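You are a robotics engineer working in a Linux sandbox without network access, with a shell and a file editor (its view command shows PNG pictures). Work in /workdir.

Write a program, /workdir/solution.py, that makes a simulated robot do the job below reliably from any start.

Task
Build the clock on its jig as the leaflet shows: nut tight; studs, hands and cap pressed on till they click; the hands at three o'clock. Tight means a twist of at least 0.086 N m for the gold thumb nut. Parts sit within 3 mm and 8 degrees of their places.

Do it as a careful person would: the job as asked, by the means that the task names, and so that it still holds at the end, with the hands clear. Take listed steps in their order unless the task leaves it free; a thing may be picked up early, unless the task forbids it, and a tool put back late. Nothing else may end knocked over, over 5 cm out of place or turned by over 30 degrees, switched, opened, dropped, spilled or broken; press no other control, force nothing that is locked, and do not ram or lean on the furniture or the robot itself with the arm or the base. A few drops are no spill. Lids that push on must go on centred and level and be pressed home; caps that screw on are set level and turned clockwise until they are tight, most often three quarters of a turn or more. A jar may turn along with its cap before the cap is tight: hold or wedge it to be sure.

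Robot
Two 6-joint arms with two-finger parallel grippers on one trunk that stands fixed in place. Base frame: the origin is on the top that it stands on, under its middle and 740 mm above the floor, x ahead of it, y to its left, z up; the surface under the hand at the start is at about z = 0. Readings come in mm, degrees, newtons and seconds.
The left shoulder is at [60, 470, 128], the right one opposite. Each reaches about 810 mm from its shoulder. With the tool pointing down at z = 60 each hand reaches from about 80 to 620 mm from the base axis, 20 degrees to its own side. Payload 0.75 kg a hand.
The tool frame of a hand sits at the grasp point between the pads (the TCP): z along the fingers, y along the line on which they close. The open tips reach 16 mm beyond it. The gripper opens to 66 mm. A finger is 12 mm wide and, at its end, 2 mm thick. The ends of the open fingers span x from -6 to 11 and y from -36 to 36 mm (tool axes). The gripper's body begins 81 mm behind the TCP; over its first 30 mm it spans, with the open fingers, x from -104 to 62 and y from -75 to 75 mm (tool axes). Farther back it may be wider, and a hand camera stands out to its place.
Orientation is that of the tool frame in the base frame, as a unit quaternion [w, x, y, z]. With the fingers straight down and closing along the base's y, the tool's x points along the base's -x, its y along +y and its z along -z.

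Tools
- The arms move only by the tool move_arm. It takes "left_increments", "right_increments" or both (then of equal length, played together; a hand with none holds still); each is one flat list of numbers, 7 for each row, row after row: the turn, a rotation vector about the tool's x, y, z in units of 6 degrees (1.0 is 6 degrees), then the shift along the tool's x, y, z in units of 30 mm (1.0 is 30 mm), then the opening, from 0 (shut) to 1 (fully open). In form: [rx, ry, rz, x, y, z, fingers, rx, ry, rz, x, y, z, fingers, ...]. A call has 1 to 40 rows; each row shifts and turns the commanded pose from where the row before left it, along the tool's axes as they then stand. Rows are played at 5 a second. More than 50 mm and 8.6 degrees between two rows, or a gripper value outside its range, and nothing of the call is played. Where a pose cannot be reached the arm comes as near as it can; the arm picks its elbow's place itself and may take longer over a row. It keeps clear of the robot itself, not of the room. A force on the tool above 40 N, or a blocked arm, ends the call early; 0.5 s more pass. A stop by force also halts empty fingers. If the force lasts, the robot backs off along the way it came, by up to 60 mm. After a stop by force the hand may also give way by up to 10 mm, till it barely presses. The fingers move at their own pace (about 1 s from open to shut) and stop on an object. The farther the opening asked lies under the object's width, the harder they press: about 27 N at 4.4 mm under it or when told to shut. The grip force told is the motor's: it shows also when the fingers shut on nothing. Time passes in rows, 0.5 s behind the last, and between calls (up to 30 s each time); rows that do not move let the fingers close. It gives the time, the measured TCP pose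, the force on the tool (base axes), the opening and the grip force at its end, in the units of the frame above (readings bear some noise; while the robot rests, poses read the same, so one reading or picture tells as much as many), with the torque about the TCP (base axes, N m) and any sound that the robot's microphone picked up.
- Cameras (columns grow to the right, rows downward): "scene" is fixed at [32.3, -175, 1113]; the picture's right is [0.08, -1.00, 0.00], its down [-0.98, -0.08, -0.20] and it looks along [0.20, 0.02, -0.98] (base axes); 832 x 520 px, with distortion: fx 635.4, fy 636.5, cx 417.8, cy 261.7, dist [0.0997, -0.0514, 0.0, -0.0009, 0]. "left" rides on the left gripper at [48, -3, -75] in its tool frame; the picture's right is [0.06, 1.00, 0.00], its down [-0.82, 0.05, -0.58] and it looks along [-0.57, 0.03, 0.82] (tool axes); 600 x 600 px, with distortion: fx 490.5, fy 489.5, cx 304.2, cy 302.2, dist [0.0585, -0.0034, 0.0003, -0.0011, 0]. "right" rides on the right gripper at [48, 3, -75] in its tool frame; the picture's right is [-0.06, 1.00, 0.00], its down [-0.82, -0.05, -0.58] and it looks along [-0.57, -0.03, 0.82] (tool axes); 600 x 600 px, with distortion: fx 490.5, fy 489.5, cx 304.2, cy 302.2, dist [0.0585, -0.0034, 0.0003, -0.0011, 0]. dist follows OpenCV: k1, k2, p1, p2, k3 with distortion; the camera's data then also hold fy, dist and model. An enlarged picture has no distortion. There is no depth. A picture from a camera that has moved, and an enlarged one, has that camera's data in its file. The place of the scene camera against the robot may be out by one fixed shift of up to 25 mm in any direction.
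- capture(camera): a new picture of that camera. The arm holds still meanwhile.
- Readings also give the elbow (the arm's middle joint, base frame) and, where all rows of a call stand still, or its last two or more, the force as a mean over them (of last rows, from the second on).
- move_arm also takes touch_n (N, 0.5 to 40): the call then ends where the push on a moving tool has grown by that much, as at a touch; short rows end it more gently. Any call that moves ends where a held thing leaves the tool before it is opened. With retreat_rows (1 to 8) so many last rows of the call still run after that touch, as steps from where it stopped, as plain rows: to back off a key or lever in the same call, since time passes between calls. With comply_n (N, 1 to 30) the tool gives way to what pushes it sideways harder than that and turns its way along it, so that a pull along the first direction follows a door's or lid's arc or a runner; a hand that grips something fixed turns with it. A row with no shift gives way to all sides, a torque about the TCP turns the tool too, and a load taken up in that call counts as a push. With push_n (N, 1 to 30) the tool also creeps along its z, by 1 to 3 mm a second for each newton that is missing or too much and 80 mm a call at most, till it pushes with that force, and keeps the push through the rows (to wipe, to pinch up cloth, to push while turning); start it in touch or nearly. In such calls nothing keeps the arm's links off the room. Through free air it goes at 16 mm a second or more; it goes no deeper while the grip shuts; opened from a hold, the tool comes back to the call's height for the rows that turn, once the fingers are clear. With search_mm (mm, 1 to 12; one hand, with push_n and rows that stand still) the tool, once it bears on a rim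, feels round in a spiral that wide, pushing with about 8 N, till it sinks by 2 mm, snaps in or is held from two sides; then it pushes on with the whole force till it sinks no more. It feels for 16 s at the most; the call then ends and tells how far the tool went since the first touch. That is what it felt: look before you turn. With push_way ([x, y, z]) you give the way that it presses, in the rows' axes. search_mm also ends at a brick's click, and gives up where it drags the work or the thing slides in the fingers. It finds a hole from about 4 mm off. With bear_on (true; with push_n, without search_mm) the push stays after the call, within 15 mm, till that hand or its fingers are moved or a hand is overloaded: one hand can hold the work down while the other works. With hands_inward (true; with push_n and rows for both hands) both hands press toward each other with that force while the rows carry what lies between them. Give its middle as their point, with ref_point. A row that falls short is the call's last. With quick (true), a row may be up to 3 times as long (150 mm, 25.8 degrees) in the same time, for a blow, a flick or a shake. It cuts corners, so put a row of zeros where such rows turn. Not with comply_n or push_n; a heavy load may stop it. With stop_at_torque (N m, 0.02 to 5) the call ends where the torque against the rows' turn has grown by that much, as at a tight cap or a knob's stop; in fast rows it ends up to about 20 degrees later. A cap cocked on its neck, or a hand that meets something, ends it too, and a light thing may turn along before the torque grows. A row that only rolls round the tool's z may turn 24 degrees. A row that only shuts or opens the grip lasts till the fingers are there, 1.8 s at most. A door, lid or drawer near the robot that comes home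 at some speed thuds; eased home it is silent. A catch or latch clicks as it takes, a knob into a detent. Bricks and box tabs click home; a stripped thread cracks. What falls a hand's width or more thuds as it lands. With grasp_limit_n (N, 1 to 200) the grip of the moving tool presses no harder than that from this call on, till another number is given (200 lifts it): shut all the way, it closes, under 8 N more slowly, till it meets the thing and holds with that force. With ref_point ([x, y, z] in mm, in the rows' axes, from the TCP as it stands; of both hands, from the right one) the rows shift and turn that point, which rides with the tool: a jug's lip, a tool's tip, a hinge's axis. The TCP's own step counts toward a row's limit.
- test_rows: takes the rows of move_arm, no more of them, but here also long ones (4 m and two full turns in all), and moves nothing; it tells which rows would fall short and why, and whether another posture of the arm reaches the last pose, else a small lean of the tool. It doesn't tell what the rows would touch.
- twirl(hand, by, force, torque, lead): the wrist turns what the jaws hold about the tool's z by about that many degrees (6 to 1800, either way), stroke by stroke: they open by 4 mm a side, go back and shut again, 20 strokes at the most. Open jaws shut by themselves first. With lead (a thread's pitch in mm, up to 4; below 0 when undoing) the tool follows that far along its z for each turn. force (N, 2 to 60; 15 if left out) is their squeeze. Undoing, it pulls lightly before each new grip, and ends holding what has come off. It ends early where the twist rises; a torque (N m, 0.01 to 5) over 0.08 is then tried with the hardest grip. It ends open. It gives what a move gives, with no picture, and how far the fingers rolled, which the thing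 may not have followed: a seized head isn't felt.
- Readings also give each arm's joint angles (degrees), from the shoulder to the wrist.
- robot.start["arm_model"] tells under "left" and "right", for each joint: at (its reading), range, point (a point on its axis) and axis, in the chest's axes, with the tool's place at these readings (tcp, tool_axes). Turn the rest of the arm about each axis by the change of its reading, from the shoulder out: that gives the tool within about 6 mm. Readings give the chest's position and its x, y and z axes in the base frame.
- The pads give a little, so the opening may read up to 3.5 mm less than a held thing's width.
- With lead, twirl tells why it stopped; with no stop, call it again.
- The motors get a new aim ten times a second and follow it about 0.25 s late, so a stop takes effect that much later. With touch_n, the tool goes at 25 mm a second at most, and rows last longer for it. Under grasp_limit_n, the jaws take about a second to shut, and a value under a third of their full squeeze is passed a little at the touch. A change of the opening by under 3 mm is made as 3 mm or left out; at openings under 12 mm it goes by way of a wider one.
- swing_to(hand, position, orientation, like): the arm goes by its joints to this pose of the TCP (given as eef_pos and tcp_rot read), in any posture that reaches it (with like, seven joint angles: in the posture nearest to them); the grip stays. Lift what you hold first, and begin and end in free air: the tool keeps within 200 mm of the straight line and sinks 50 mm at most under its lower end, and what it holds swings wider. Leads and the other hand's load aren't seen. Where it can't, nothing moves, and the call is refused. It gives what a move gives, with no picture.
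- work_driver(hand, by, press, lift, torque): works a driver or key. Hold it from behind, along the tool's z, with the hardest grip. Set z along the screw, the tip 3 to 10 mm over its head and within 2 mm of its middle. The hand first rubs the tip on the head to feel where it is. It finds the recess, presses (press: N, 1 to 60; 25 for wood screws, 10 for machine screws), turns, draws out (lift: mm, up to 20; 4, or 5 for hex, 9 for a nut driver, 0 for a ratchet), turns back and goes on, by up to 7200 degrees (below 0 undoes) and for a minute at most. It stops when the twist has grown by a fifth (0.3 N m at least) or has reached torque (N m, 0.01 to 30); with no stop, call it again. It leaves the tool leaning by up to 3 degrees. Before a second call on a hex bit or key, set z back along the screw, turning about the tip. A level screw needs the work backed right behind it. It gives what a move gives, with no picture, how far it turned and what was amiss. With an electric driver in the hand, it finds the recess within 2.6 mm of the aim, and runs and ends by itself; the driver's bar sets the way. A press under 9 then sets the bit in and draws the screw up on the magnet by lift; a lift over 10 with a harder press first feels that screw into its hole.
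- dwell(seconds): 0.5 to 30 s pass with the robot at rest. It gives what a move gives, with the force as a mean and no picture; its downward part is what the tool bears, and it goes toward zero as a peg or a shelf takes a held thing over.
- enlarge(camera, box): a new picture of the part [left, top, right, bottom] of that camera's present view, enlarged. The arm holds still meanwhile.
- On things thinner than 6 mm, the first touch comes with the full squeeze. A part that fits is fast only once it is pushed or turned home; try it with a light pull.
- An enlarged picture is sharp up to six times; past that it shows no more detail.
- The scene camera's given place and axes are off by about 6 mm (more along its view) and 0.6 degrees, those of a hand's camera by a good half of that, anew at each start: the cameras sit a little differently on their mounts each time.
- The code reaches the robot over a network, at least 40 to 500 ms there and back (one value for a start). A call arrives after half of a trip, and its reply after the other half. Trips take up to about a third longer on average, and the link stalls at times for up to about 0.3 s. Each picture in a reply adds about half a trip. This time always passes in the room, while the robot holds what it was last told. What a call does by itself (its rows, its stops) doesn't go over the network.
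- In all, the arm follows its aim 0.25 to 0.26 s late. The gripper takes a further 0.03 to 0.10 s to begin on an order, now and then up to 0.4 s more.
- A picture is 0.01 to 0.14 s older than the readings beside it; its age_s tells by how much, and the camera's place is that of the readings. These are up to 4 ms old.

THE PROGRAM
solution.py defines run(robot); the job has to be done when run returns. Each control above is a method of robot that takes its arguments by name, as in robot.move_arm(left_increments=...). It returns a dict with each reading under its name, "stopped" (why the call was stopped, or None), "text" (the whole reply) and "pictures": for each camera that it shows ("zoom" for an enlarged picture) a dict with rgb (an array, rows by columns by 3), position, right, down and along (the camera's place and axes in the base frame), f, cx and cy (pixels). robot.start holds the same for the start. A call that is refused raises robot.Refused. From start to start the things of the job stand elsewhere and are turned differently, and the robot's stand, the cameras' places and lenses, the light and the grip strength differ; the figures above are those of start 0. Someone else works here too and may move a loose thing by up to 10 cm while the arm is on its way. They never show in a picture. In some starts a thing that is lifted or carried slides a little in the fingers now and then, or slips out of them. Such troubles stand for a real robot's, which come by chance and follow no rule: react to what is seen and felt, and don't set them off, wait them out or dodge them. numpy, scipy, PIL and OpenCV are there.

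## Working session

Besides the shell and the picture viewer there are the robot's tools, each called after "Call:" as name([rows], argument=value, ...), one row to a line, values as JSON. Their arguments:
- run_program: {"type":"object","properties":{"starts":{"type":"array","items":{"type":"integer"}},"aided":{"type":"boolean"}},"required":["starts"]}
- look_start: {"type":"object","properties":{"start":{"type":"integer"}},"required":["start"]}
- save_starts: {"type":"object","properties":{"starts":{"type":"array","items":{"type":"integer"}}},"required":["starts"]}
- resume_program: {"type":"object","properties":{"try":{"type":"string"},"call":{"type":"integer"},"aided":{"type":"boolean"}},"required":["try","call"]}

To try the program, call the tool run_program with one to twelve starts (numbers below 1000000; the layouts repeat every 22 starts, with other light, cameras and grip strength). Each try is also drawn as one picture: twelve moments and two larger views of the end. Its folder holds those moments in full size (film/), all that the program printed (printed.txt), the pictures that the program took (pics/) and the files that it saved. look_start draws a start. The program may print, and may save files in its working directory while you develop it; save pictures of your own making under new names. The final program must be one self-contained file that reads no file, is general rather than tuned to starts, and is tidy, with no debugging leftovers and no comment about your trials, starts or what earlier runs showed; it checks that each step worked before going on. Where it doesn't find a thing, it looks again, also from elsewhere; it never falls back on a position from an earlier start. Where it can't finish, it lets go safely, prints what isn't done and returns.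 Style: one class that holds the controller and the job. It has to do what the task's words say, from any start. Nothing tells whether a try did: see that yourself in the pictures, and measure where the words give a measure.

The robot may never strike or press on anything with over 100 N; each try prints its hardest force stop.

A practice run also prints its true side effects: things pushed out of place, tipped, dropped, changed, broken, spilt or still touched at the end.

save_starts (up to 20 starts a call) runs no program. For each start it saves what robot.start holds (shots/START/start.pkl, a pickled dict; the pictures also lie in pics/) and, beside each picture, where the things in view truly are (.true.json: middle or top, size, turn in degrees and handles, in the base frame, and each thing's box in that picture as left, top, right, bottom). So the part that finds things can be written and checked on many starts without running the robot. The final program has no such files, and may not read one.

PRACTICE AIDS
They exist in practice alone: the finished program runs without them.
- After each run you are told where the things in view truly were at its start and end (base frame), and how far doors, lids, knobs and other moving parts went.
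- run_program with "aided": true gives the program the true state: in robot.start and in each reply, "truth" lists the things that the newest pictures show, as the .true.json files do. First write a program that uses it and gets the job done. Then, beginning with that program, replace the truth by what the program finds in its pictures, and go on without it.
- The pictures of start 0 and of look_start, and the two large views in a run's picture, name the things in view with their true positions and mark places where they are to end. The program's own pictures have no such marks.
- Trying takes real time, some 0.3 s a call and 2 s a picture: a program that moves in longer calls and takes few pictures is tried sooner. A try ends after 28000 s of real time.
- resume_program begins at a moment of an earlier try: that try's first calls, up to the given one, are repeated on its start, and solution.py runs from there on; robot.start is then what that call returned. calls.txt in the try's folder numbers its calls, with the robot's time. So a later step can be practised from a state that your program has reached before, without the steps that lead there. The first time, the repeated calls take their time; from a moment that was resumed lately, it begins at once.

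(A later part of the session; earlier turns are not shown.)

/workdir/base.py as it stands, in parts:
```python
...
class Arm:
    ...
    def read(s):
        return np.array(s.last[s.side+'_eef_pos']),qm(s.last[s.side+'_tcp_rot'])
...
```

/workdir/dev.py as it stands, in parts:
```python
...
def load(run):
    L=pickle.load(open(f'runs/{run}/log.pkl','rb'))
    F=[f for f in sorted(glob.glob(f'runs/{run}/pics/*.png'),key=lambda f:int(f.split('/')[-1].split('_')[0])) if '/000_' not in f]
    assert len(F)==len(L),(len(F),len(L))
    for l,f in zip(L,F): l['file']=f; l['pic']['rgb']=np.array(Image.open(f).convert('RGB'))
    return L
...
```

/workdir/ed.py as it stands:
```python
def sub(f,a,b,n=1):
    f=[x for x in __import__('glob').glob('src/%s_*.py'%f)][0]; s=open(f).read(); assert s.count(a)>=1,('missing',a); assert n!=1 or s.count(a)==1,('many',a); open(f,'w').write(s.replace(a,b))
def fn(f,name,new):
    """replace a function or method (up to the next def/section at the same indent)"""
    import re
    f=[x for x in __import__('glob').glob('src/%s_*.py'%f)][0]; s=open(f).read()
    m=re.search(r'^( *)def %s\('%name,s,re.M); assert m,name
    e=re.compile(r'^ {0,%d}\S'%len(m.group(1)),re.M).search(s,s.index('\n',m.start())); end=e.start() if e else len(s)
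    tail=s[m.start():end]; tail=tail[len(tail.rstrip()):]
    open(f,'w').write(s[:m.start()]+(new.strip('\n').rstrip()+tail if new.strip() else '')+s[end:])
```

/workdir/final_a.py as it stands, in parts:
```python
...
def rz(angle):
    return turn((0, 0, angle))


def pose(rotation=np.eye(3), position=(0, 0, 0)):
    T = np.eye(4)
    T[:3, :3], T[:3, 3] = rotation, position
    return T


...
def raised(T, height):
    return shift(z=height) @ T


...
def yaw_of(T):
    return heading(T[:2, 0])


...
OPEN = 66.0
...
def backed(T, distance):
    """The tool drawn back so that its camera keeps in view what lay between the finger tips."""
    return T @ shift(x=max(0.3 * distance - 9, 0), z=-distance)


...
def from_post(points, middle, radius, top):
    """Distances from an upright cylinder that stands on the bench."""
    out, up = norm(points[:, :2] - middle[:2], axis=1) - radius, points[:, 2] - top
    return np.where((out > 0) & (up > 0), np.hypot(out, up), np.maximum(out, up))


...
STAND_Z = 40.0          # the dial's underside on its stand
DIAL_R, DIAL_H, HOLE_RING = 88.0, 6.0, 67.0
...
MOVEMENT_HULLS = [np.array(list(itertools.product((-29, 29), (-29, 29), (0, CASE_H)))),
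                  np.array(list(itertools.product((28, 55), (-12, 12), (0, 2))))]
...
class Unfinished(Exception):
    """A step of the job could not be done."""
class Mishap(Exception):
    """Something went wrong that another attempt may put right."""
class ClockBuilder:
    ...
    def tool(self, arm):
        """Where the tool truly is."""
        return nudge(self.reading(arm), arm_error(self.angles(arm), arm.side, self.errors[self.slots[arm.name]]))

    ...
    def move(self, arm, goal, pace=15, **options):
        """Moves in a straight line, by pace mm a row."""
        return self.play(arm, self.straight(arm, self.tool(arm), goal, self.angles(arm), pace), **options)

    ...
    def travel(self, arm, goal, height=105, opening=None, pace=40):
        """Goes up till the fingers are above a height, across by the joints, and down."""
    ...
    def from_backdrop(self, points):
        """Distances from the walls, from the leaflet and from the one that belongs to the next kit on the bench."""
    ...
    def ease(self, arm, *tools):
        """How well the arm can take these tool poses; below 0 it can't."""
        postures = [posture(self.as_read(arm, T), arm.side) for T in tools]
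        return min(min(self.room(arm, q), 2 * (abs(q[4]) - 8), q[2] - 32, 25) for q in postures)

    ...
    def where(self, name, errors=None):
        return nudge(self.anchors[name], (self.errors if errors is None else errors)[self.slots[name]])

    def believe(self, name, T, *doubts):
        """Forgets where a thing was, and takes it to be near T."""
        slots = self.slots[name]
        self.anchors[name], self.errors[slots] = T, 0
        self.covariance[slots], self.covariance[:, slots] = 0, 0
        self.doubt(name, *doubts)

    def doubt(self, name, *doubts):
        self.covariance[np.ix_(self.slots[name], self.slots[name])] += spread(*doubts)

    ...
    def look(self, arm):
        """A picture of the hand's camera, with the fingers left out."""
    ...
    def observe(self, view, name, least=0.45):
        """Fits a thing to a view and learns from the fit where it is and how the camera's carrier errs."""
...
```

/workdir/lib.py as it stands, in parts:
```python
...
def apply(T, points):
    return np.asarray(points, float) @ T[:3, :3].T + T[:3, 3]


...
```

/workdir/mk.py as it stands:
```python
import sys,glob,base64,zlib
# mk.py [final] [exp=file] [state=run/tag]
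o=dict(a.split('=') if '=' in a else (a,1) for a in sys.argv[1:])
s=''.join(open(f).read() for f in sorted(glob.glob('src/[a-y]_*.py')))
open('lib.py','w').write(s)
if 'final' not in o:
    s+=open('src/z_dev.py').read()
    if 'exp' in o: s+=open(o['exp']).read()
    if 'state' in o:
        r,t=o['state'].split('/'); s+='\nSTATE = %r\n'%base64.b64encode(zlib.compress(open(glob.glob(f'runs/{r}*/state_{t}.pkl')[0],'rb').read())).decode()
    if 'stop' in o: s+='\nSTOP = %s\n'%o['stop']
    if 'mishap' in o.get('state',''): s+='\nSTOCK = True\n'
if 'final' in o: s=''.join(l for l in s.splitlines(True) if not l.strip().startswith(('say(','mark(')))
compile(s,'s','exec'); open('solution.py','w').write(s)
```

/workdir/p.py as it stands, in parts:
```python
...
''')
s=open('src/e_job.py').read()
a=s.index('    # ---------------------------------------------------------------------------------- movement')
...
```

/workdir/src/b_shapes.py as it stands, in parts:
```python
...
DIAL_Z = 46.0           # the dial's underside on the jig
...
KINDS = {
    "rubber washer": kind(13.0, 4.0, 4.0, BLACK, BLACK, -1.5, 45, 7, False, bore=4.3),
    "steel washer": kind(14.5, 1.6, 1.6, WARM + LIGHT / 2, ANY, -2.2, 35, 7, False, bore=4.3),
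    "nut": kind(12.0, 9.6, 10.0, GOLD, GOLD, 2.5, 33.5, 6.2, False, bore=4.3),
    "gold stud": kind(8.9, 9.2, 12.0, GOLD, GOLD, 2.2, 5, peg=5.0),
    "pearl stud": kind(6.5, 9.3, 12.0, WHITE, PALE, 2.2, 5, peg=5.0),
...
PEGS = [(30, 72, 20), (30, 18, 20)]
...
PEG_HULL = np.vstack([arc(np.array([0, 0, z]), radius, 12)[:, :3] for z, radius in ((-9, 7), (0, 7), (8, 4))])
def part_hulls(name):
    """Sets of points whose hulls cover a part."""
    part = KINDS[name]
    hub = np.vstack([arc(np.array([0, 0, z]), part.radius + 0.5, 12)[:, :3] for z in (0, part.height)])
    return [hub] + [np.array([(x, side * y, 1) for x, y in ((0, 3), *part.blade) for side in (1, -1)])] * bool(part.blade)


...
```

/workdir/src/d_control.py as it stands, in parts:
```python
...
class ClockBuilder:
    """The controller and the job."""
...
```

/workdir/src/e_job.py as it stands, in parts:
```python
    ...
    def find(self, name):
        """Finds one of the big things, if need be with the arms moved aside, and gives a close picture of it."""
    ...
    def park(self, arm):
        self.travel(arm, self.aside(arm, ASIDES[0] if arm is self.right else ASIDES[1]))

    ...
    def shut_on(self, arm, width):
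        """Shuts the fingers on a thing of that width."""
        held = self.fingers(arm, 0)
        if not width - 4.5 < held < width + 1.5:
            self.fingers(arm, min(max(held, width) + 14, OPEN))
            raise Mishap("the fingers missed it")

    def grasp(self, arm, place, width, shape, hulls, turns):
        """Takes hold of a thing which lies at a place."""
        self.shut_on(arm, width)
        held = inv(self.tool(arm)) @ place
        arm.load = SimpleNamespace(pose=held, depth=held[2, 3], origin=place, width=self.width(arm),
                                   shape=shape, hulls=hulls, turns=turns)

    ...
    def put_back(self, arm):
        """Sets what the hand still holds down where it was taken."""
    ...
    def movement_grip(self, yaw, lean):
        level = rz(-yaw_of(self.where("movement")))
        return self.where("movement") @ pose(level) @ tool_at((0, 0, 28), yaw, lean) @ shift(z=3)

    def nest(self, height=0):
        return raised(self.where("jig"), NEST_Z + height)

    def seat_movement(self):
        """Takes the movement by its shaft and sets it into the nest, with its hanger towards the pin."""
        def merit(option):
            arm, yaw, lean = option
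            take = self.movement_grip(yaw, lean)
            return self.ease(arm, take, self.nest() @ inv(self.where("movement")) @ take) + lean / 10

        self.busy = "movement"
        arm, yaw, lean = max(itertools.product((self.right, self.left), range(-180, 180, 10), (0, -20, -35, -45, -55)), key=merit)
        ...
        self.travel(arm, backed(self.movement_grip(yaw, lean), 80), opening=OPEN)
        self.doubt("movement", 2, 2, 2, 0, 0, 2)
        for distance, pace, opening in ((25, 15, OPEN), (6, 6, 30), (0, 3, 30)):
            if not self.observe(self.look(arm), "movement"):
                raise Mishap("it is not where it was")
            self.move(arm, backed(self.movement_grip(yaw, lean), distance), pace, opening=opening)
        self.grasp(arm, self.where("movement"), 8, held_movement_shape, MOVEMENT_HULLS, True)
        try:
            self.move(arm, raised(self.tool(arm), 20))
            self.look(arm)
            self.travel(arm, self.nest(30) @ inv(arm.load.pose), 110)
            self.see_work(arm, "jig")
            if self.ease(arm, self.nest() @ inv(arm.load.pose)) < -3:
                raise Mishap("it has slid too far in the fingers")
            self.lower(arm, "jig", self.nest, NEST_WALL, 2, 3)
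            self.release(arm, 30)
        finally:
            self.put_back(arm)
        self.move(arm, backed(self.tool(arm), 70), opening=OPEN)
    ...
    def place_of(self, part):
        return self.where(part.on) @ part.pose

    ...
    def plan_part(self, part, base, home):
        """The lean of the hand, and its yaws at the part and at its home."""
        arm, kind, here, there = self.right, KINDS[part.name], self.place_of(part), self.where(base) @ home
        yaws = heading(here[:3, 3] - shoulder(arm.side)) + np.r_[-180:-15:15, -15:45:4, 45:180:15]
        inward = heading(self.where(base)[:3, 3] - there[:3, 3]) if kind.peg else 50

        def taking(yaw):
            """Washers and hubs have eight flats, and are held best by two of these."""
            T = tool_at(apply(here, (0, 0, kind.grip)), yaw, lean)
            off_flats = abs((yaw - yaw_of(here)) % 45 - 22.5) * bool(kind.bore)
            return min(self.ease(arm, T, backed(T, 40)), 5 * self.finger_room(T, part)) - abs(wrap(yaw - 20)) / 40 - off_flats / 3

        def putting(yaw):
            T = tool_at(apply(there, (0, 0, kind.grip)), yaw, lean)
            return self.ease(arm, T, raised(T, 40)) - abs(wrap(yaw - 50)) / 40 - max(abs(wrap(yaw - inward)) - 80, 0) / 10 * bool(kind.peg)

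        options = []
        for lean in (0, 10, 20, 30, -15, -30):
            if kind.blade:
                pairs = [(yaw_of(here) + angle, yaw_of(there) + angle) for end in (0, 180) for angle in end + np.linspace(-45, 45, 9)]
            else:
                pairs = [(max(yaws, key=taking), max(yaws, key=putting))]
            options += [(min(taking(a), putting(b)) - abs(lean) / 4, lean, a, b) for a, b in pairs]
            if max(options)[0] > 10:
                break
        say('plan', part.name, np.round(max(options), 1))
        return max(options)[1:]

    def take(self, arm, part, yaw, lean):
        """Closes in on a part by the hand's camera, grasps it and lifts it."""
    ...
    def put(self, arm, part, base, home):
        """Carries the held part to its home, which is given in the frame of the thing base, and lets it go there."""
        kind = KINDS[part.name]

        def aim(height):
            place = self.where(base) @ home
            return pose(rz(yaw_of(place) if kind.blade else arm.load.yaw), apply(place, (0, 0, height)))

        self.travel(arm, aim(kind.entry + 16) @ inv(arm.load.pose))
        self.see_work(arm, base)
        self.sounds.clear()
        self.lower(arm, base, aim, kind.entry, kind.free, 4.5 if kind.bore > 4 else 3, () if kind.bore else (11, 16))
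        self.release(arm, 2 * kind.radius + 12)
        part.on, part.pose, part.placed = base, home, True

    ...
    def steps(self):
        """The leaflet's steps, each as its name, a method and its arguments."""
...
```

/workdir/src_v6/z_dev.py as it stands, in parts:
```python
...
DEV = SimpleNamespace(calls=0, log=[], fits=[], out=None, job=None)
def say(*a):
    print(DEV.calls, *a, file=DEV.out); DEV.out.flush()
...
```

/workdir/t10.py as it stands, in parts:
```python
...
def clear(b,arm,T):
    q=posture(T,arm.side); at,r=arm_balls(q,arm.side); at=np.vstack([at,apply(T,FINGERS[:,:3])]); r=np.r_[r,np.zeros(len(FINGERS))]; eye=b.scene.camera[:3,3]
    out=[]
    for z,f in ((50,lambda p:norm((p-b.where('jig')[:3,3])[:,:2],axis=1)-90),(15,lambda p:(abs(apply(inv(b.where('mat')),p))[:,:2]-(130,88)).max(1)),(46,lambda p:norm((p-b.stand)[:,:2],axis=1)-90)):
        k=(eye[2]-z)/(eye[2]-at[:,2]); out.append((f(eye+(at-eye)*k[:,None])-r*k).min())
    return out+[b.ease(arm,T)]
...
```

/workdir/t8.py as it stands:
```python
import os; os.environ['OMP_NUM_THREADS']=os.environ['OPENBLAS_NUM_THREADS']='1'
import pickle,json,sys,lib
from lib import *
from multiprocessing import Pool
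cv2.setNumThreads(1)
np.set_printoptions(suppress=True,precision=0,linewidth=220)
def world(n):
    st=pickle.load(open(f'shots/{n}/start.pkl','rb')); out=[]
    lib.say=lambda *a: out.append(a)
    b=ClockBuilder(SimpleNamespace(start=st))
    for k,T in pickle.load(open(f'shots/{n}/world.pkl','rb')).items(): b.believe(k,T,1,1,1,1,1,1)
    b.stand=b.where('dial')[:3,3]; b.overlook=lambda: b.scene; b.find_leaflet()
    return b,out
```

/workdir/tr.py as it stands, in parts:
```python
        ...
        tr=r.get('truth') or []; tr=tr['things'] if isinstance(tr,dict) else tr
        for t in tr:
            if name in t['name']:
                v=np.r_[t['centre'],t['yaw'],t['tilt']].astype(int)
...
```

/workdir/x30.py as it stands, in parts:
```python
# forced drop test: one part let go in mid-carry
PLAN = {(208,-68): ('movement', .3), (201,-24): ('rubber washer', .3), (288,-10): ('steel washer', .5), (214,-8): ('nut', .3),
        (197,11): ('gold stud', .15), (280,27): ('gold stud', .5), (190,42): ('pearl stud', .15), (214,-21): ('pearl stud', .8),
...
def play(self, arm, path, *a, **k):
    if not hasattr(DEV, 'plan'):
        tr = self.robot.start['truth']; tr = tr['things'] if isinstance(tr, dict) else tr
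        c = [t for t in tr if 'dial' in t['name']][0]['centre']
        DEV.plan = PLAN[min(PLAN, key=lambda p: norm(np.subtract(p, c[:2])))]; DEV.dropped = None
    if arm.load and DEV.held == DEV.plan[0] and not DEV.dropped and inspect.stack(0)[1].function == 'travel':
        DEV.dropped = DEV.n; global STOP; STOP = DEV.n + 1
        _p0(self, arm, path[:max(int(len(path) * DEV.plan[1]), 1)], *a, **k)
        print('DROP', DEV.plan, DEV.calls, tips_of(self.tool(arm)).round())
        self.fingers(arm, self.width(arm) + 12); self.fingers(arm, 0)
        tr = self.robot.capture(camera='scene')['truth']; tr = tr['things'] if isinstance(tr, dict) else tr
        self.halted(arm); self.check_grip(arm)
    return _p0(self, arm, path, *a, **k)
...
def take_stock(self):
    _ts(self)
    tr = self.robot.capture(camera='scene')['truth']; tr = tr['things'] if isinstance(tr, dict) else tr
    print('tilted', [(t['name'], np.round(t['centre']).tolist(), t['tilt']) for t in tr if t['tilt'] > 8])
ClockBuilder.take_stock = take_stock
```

```bash
cd /workdir && grep -h " plan [a-z]* [a-z]* *\[\| plan [a-z]* \[" runs/04[0236]_*/out.txt | sed 's/.*\[ *//' | awk '{print $1}' | sort -n | head -8 | tr '\n' ' '; cat > e.py <<'EOF'
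from ed import *
sub('e','''        self.sounds.clear()
''','')
sub('e','''        self.shut_on(arm, width)
        held = ''','''        self.shut_on(arm, width)
        self.sounds.clear()
        held = ''')
s=open('src/e_job.py').read()
a=s.index('    def seat_movement(self):'); b=s.index('''        try:
            self.move(arm, raised(self.tool(arm), 20))''')
s=s[:a]+'''    def plan_movement(self, *places):
        """The best way to take the movement to one of some places."""
        def plan(arm, yaw, lean, place):
            take = self.movement_grip(yaw, lean)
            merit = self.ease(arm, take, place @ inv(self.where("movement")) @ take) + lean / 10
            return SimpleNamespace(arm=arm, yaw=yaw, lean=lean, place=place, merit=merit)

        options = itertools.product((self.right, self.left), range(-180, 180, 10), (0, -20, -35, -45, -55), places)
        return max(itertools.starmap(plan, options), key=lambda option: option.merit)

    def take_movement(self, arm, yaw, lean):
        """Closes in on the movement by the hand's camera and lifts it by its shaft."""
        self.travel(arm, backed(self.movement_grip(yaw, lean), 80), opening=OPEN)
        self.doubt("movement", 2, 2, 2, 0, 0, 2)
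        for distance, pace, opening in ((25, 15, OPEN), (6, 6, 30), (0, 3, 30)):
            if not self.observe(self.look(arm), "movement"):
                raise Mishap("it is not where it was")
            self.move(arm, backed(self.movement_grip(yaw, lean), distance), pace, opening=opening)
        self.grasp(arm, self.where("movement"), 8, held_movement_shape, MOVEMENT_HULLS, True)
        self.move(arm, raised(self.tool(arm), 20))
        self.look(arm)

    def fetch_movement(self):
        """Brings the movement to a free spot beside the jig."""
        jig = self.where("jig")[:3, 3]
        spots = jig + np.array(list(itertools.product(range(-40, 160, 10), range(170, 280, 10), [0])))
        room = np.minimum(from_post(spots, self.stand, DIAL_R, STAND_Z), self.from_backdrop(spots))
        spot = spots[np.argmax(np.minimum(room, 80) - norm(spots - jig, axis=1) / 10)]
        plan = self.plan_movement(*(pose(rz(yaw_of(self.where("movement")) + angle), spot) for angle in (-25, 15)))
        say('relay', plan.arm.name, plan.yaw, plan.lean, spot.round(), room[(spots == spot).all(1)], plan.merit)
        self.take_movement(plan.arm, plan.yaw, plan.lean)
        plan.arm.load.origin = plan.place
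        self.put_back(plan.arm)
        self.park(plan.arm)
        self.find("movement")

    def seat_movement(self):
        """Sets the movement into the nest, with its hanger towards the pin."""
        self.busy = "movement"
        plan = self.plan_movement(self.nest())
        if plan.merit < 4:      # no one grip suits both ends of the way
            self.fetch_movement()
            plan = self.plan_movement(self.nest())
        arm = plan.arm
        say('plan', arm.name, plan.yaw, plan.lean, plan.merit)
        self.take_movement(arm, plan.yaw, plan.lean)
'''+s[b:].replace('''            self.move(arm, raised(self.tool(arm), 20))
            self.look(arm)
''','',1)
open('src/e_job.py','w').write(s)
sub('e','''        say('plan', part.name, np.round(max(options), 1))
''','''        say('plan', part.name, np.round(max(options), 1))
        if max(options)[0] < -25:
            raise Unfinished("the %s lies where the hand can't get at it" % part.name)
''')
EOF
python3 e.py; python3 mk.py; cp final_a.py solution.py; cat > t32.py <<'EOF'
from t8 import *
class Stop(Exception): pass
def job(a):
    n,x,y,yaw=a; b,out=world(n)
    if x: b.believe('movement',pose(rz(yaw),(x,y,0)),1,1,1,1,1,1)
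    def take(arm,*a):
        if out[-1][0]=='plan': raise Stop
        arm.load=SimpleNamespace()
    b.take_movement=take; b.put_back=lambda arm: b.believe('movement',arm.load.origin,1,1,1,1,1,1); b.park=b.find=lambda a:0
    try: b.seat_movement()
    except Stop: pass
    return a,[tuple(round(x) if isinstance(x,float) else x for x in o[1:]) for o in out]
if __name__=='__main__':
    for r in Pool(2).map(job,[(5,602,76,81),(15,581,126,124),(15,539,48,109),(2,615,75,119),(5,640,100,30),(5,560,30,120),(13,590,110,170),(4,590,150,170)]): print(*r)
    print([r[1][0][-1] for r in Pool(2).map(job,[(n,0,0,0) for n in range(22)])])
EOF
time python3 t32.py
```

```text
-12.5 -1.9 9.8 10. 10. 10.3 10.3 10.4 (5, 602, 76, 81) [('left', -50, -35, array([388.,   3.,   0.]), array([87.]), 22), ('right', -10, -20, 23)]
(15, 581, 126, 124) [('left', -30, -20, array([415., -27.,   0.]), array([73.]), 22), ('right', -10, -20, 23)]
(15, 539, 48, 109) [('left', -80, -35, array([415., -27.,   0.]), array([73.]), 22), ('right', -20, -20, 23)]
(2, 615, 75, 119) [('left', -80, -55, array([378.,  -0.,   0.]), array([81.]), 13), ('right', -10, -20, 23)]
(5, 640, 100, 30) [('left', -10, -45, 12)]
(5, 560, 30, 120) [('left', -80, -45, array([388.,   3.,   0.]), array([87.]), 13), ('right', -10, -20, 23)]
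(13, 590, 110, 170) [('left', -70, -35, array([369., -24.,   0.]), array([83.]), 22), ('right', -180, 0, 25)]
(4, 590, 150, 170) [('left', -40, -20, array([450.,  92.,   0.]), array([82.]), 23), ('right', 70, -35, 14)]
[14, 22, 12, 22, 12, 12, 21, 22, 23, 22, 18, 22, 12, 12, 22, 12, 23, 22, 12, 12, 21, 12]
real	0m56.361s
user	1m39.667s
sys	0m0.497s
```

```bash
cd /workdir && grep " plan .*\[ *-1" runs/04[0236]_*/out.txt | cut -c1-100; cat > t33.py <<'EOF'
from t8 import *
def job(a):
    n,name,seed=a; b,out=world(n); r=np.random.default_rng(seed*100+n)
    b.believe('dial',raised(b.where('jig'),DIAL_Z),1,1,1,1,1,1); b.believe('movement',b.nest(),1,1,1,1,1,1)
    for k,p in enumerate([p for p in b.parts if KINDS[p.name].peg]): p.name='gold stud' if k in (2,5,8,10) else 'pearl stud'
    for s in b.steps():
        if len(s)<5: continue
        p=s[2]
        if s[0]==name: break
        p.on,p.pose,p.placed=s[3],s[4],True
    P=p.pose
    while 1:
        T=pose(rz(r.uniform(-60,60))@P[:3,:3],P[:3,3]+rz(r.uniform(0,360))@(r.uniform(40,100),0,0)); pts=apply(T,np.vstack(part_hulls(name)))
        others=np.vstack([apply(o.pose,np.vstack(part_hulls(o.name))) for o in b.parts if o is not p and o.on=='mat']+[PEG_HULL+g for g in PEGS])
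        if (abs(pts[:,:2])<(145,100)).all() and norm(pts[:,None,:2]-others[None,:,:2],axis=2).min()>8: break
    p.pose,p.doubt=T,4
    try: b.plan_part(*s[2:])
    except Unfinished: pass
    return out[-1][2][0],n,name,T[:2,3],round(yaw_of(T)),b.place_of(p)[:2,3],out[-1][2]
if __name__=='__main__':
    R=Pool(2).map(job,[(n,name,s) for n in range(22) for s,name in enumerate(('nut','hour hand','minute hand','cap','hour hand','minute hand'))])
    print(np.percentile([r[0] for r in R],[0,2,5,10,25,50]))
    for r in sorted(R,key=lambda r:r[0])[:8]: print(*r[1:])
EOF
time python3 t33.py
```

```text
runs/040_start85/out.txt:592 plan pearl stud [-12.5  30.    8.4 127.4]
runs/040_start86/out.txt:581 plan pearl stud [ -1.9  30.   24.3 129.3]
[-7.  5. 11. 16. 22. 23.]
8 minute hand [129.  20.] 96 [ 436. -367.] [ -7.   0. 120.  22.]
8 minute hand [134.  22.] 132 [ 441. -364.] [  1. -15. 347. 213.]
1 hour hand [137.  91.] -105 [ 455. -285.] [  4. -15.  32.  45.]
7 hour hand [48. 90.] -39 [ 383. -292.] [  5.  10.   8. -45.]
4 nut [ 86. -74.] 5 [ 410. -489.] [ 6. 10. 57. 57.]
13 minute hand [108.  -0.] 76 [ 496. -418.] [ 10.   0. 220. 146.]
6 hour hand [132.  61.] -94 [ 457. -330.] [  11.    0. -123. -113.]
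0 hour hand [130.  78.] -147 [ 423. -288.] [  11.    0. -116.  -67.]
real	0m37.179s
user	1m10.323s
sys	0m0.762s
```

```bash
cd /workdir && cat > e.py <<'EOF'
from ed import *
sub('e','''        if max(options)[0] < -25:''','''        if max(options)[0] < -25 and part.doubt > 1:''')
EOF
python3 e.py; python3 - <<'EOF'
s=open('x30.py').read()
s=s.replace("(288,-10): ('steel washer', .5), (214,-8): ('nut', .3)","(288,-10): ('steel washer', .95), (214,-8): ('rubber washer', .99)")
s=s.replace("STOP = DEV.n + 1","STOP = DEV.n")
s=s.replace("    print('tilted', [(t['name'], np.round(t['centre']).tolist(), t['tilt']) for t in tr if t['tilt'] > 8])","    for t in tr:\n        if t['tilt'] > 8: print('tilted', t['name'], t['centre'], t['tilt'])")
s+='''
_pm = ClockBuilder.plan_movement
def plan_movement(self, *places):
    plan = _pm(self, *places)
    if not hasattr(DEV, 'relayed') and self.where('movement')[0, 3] > 470: DEV.relayed = True; plan.merit = 0
    return plan
ClockBuilder.plan_movement = plan_movement
'''
open('x30.py','w').write(s)
EOF
python3 mk.py exp=x30.py
```

```text
(no output)
```

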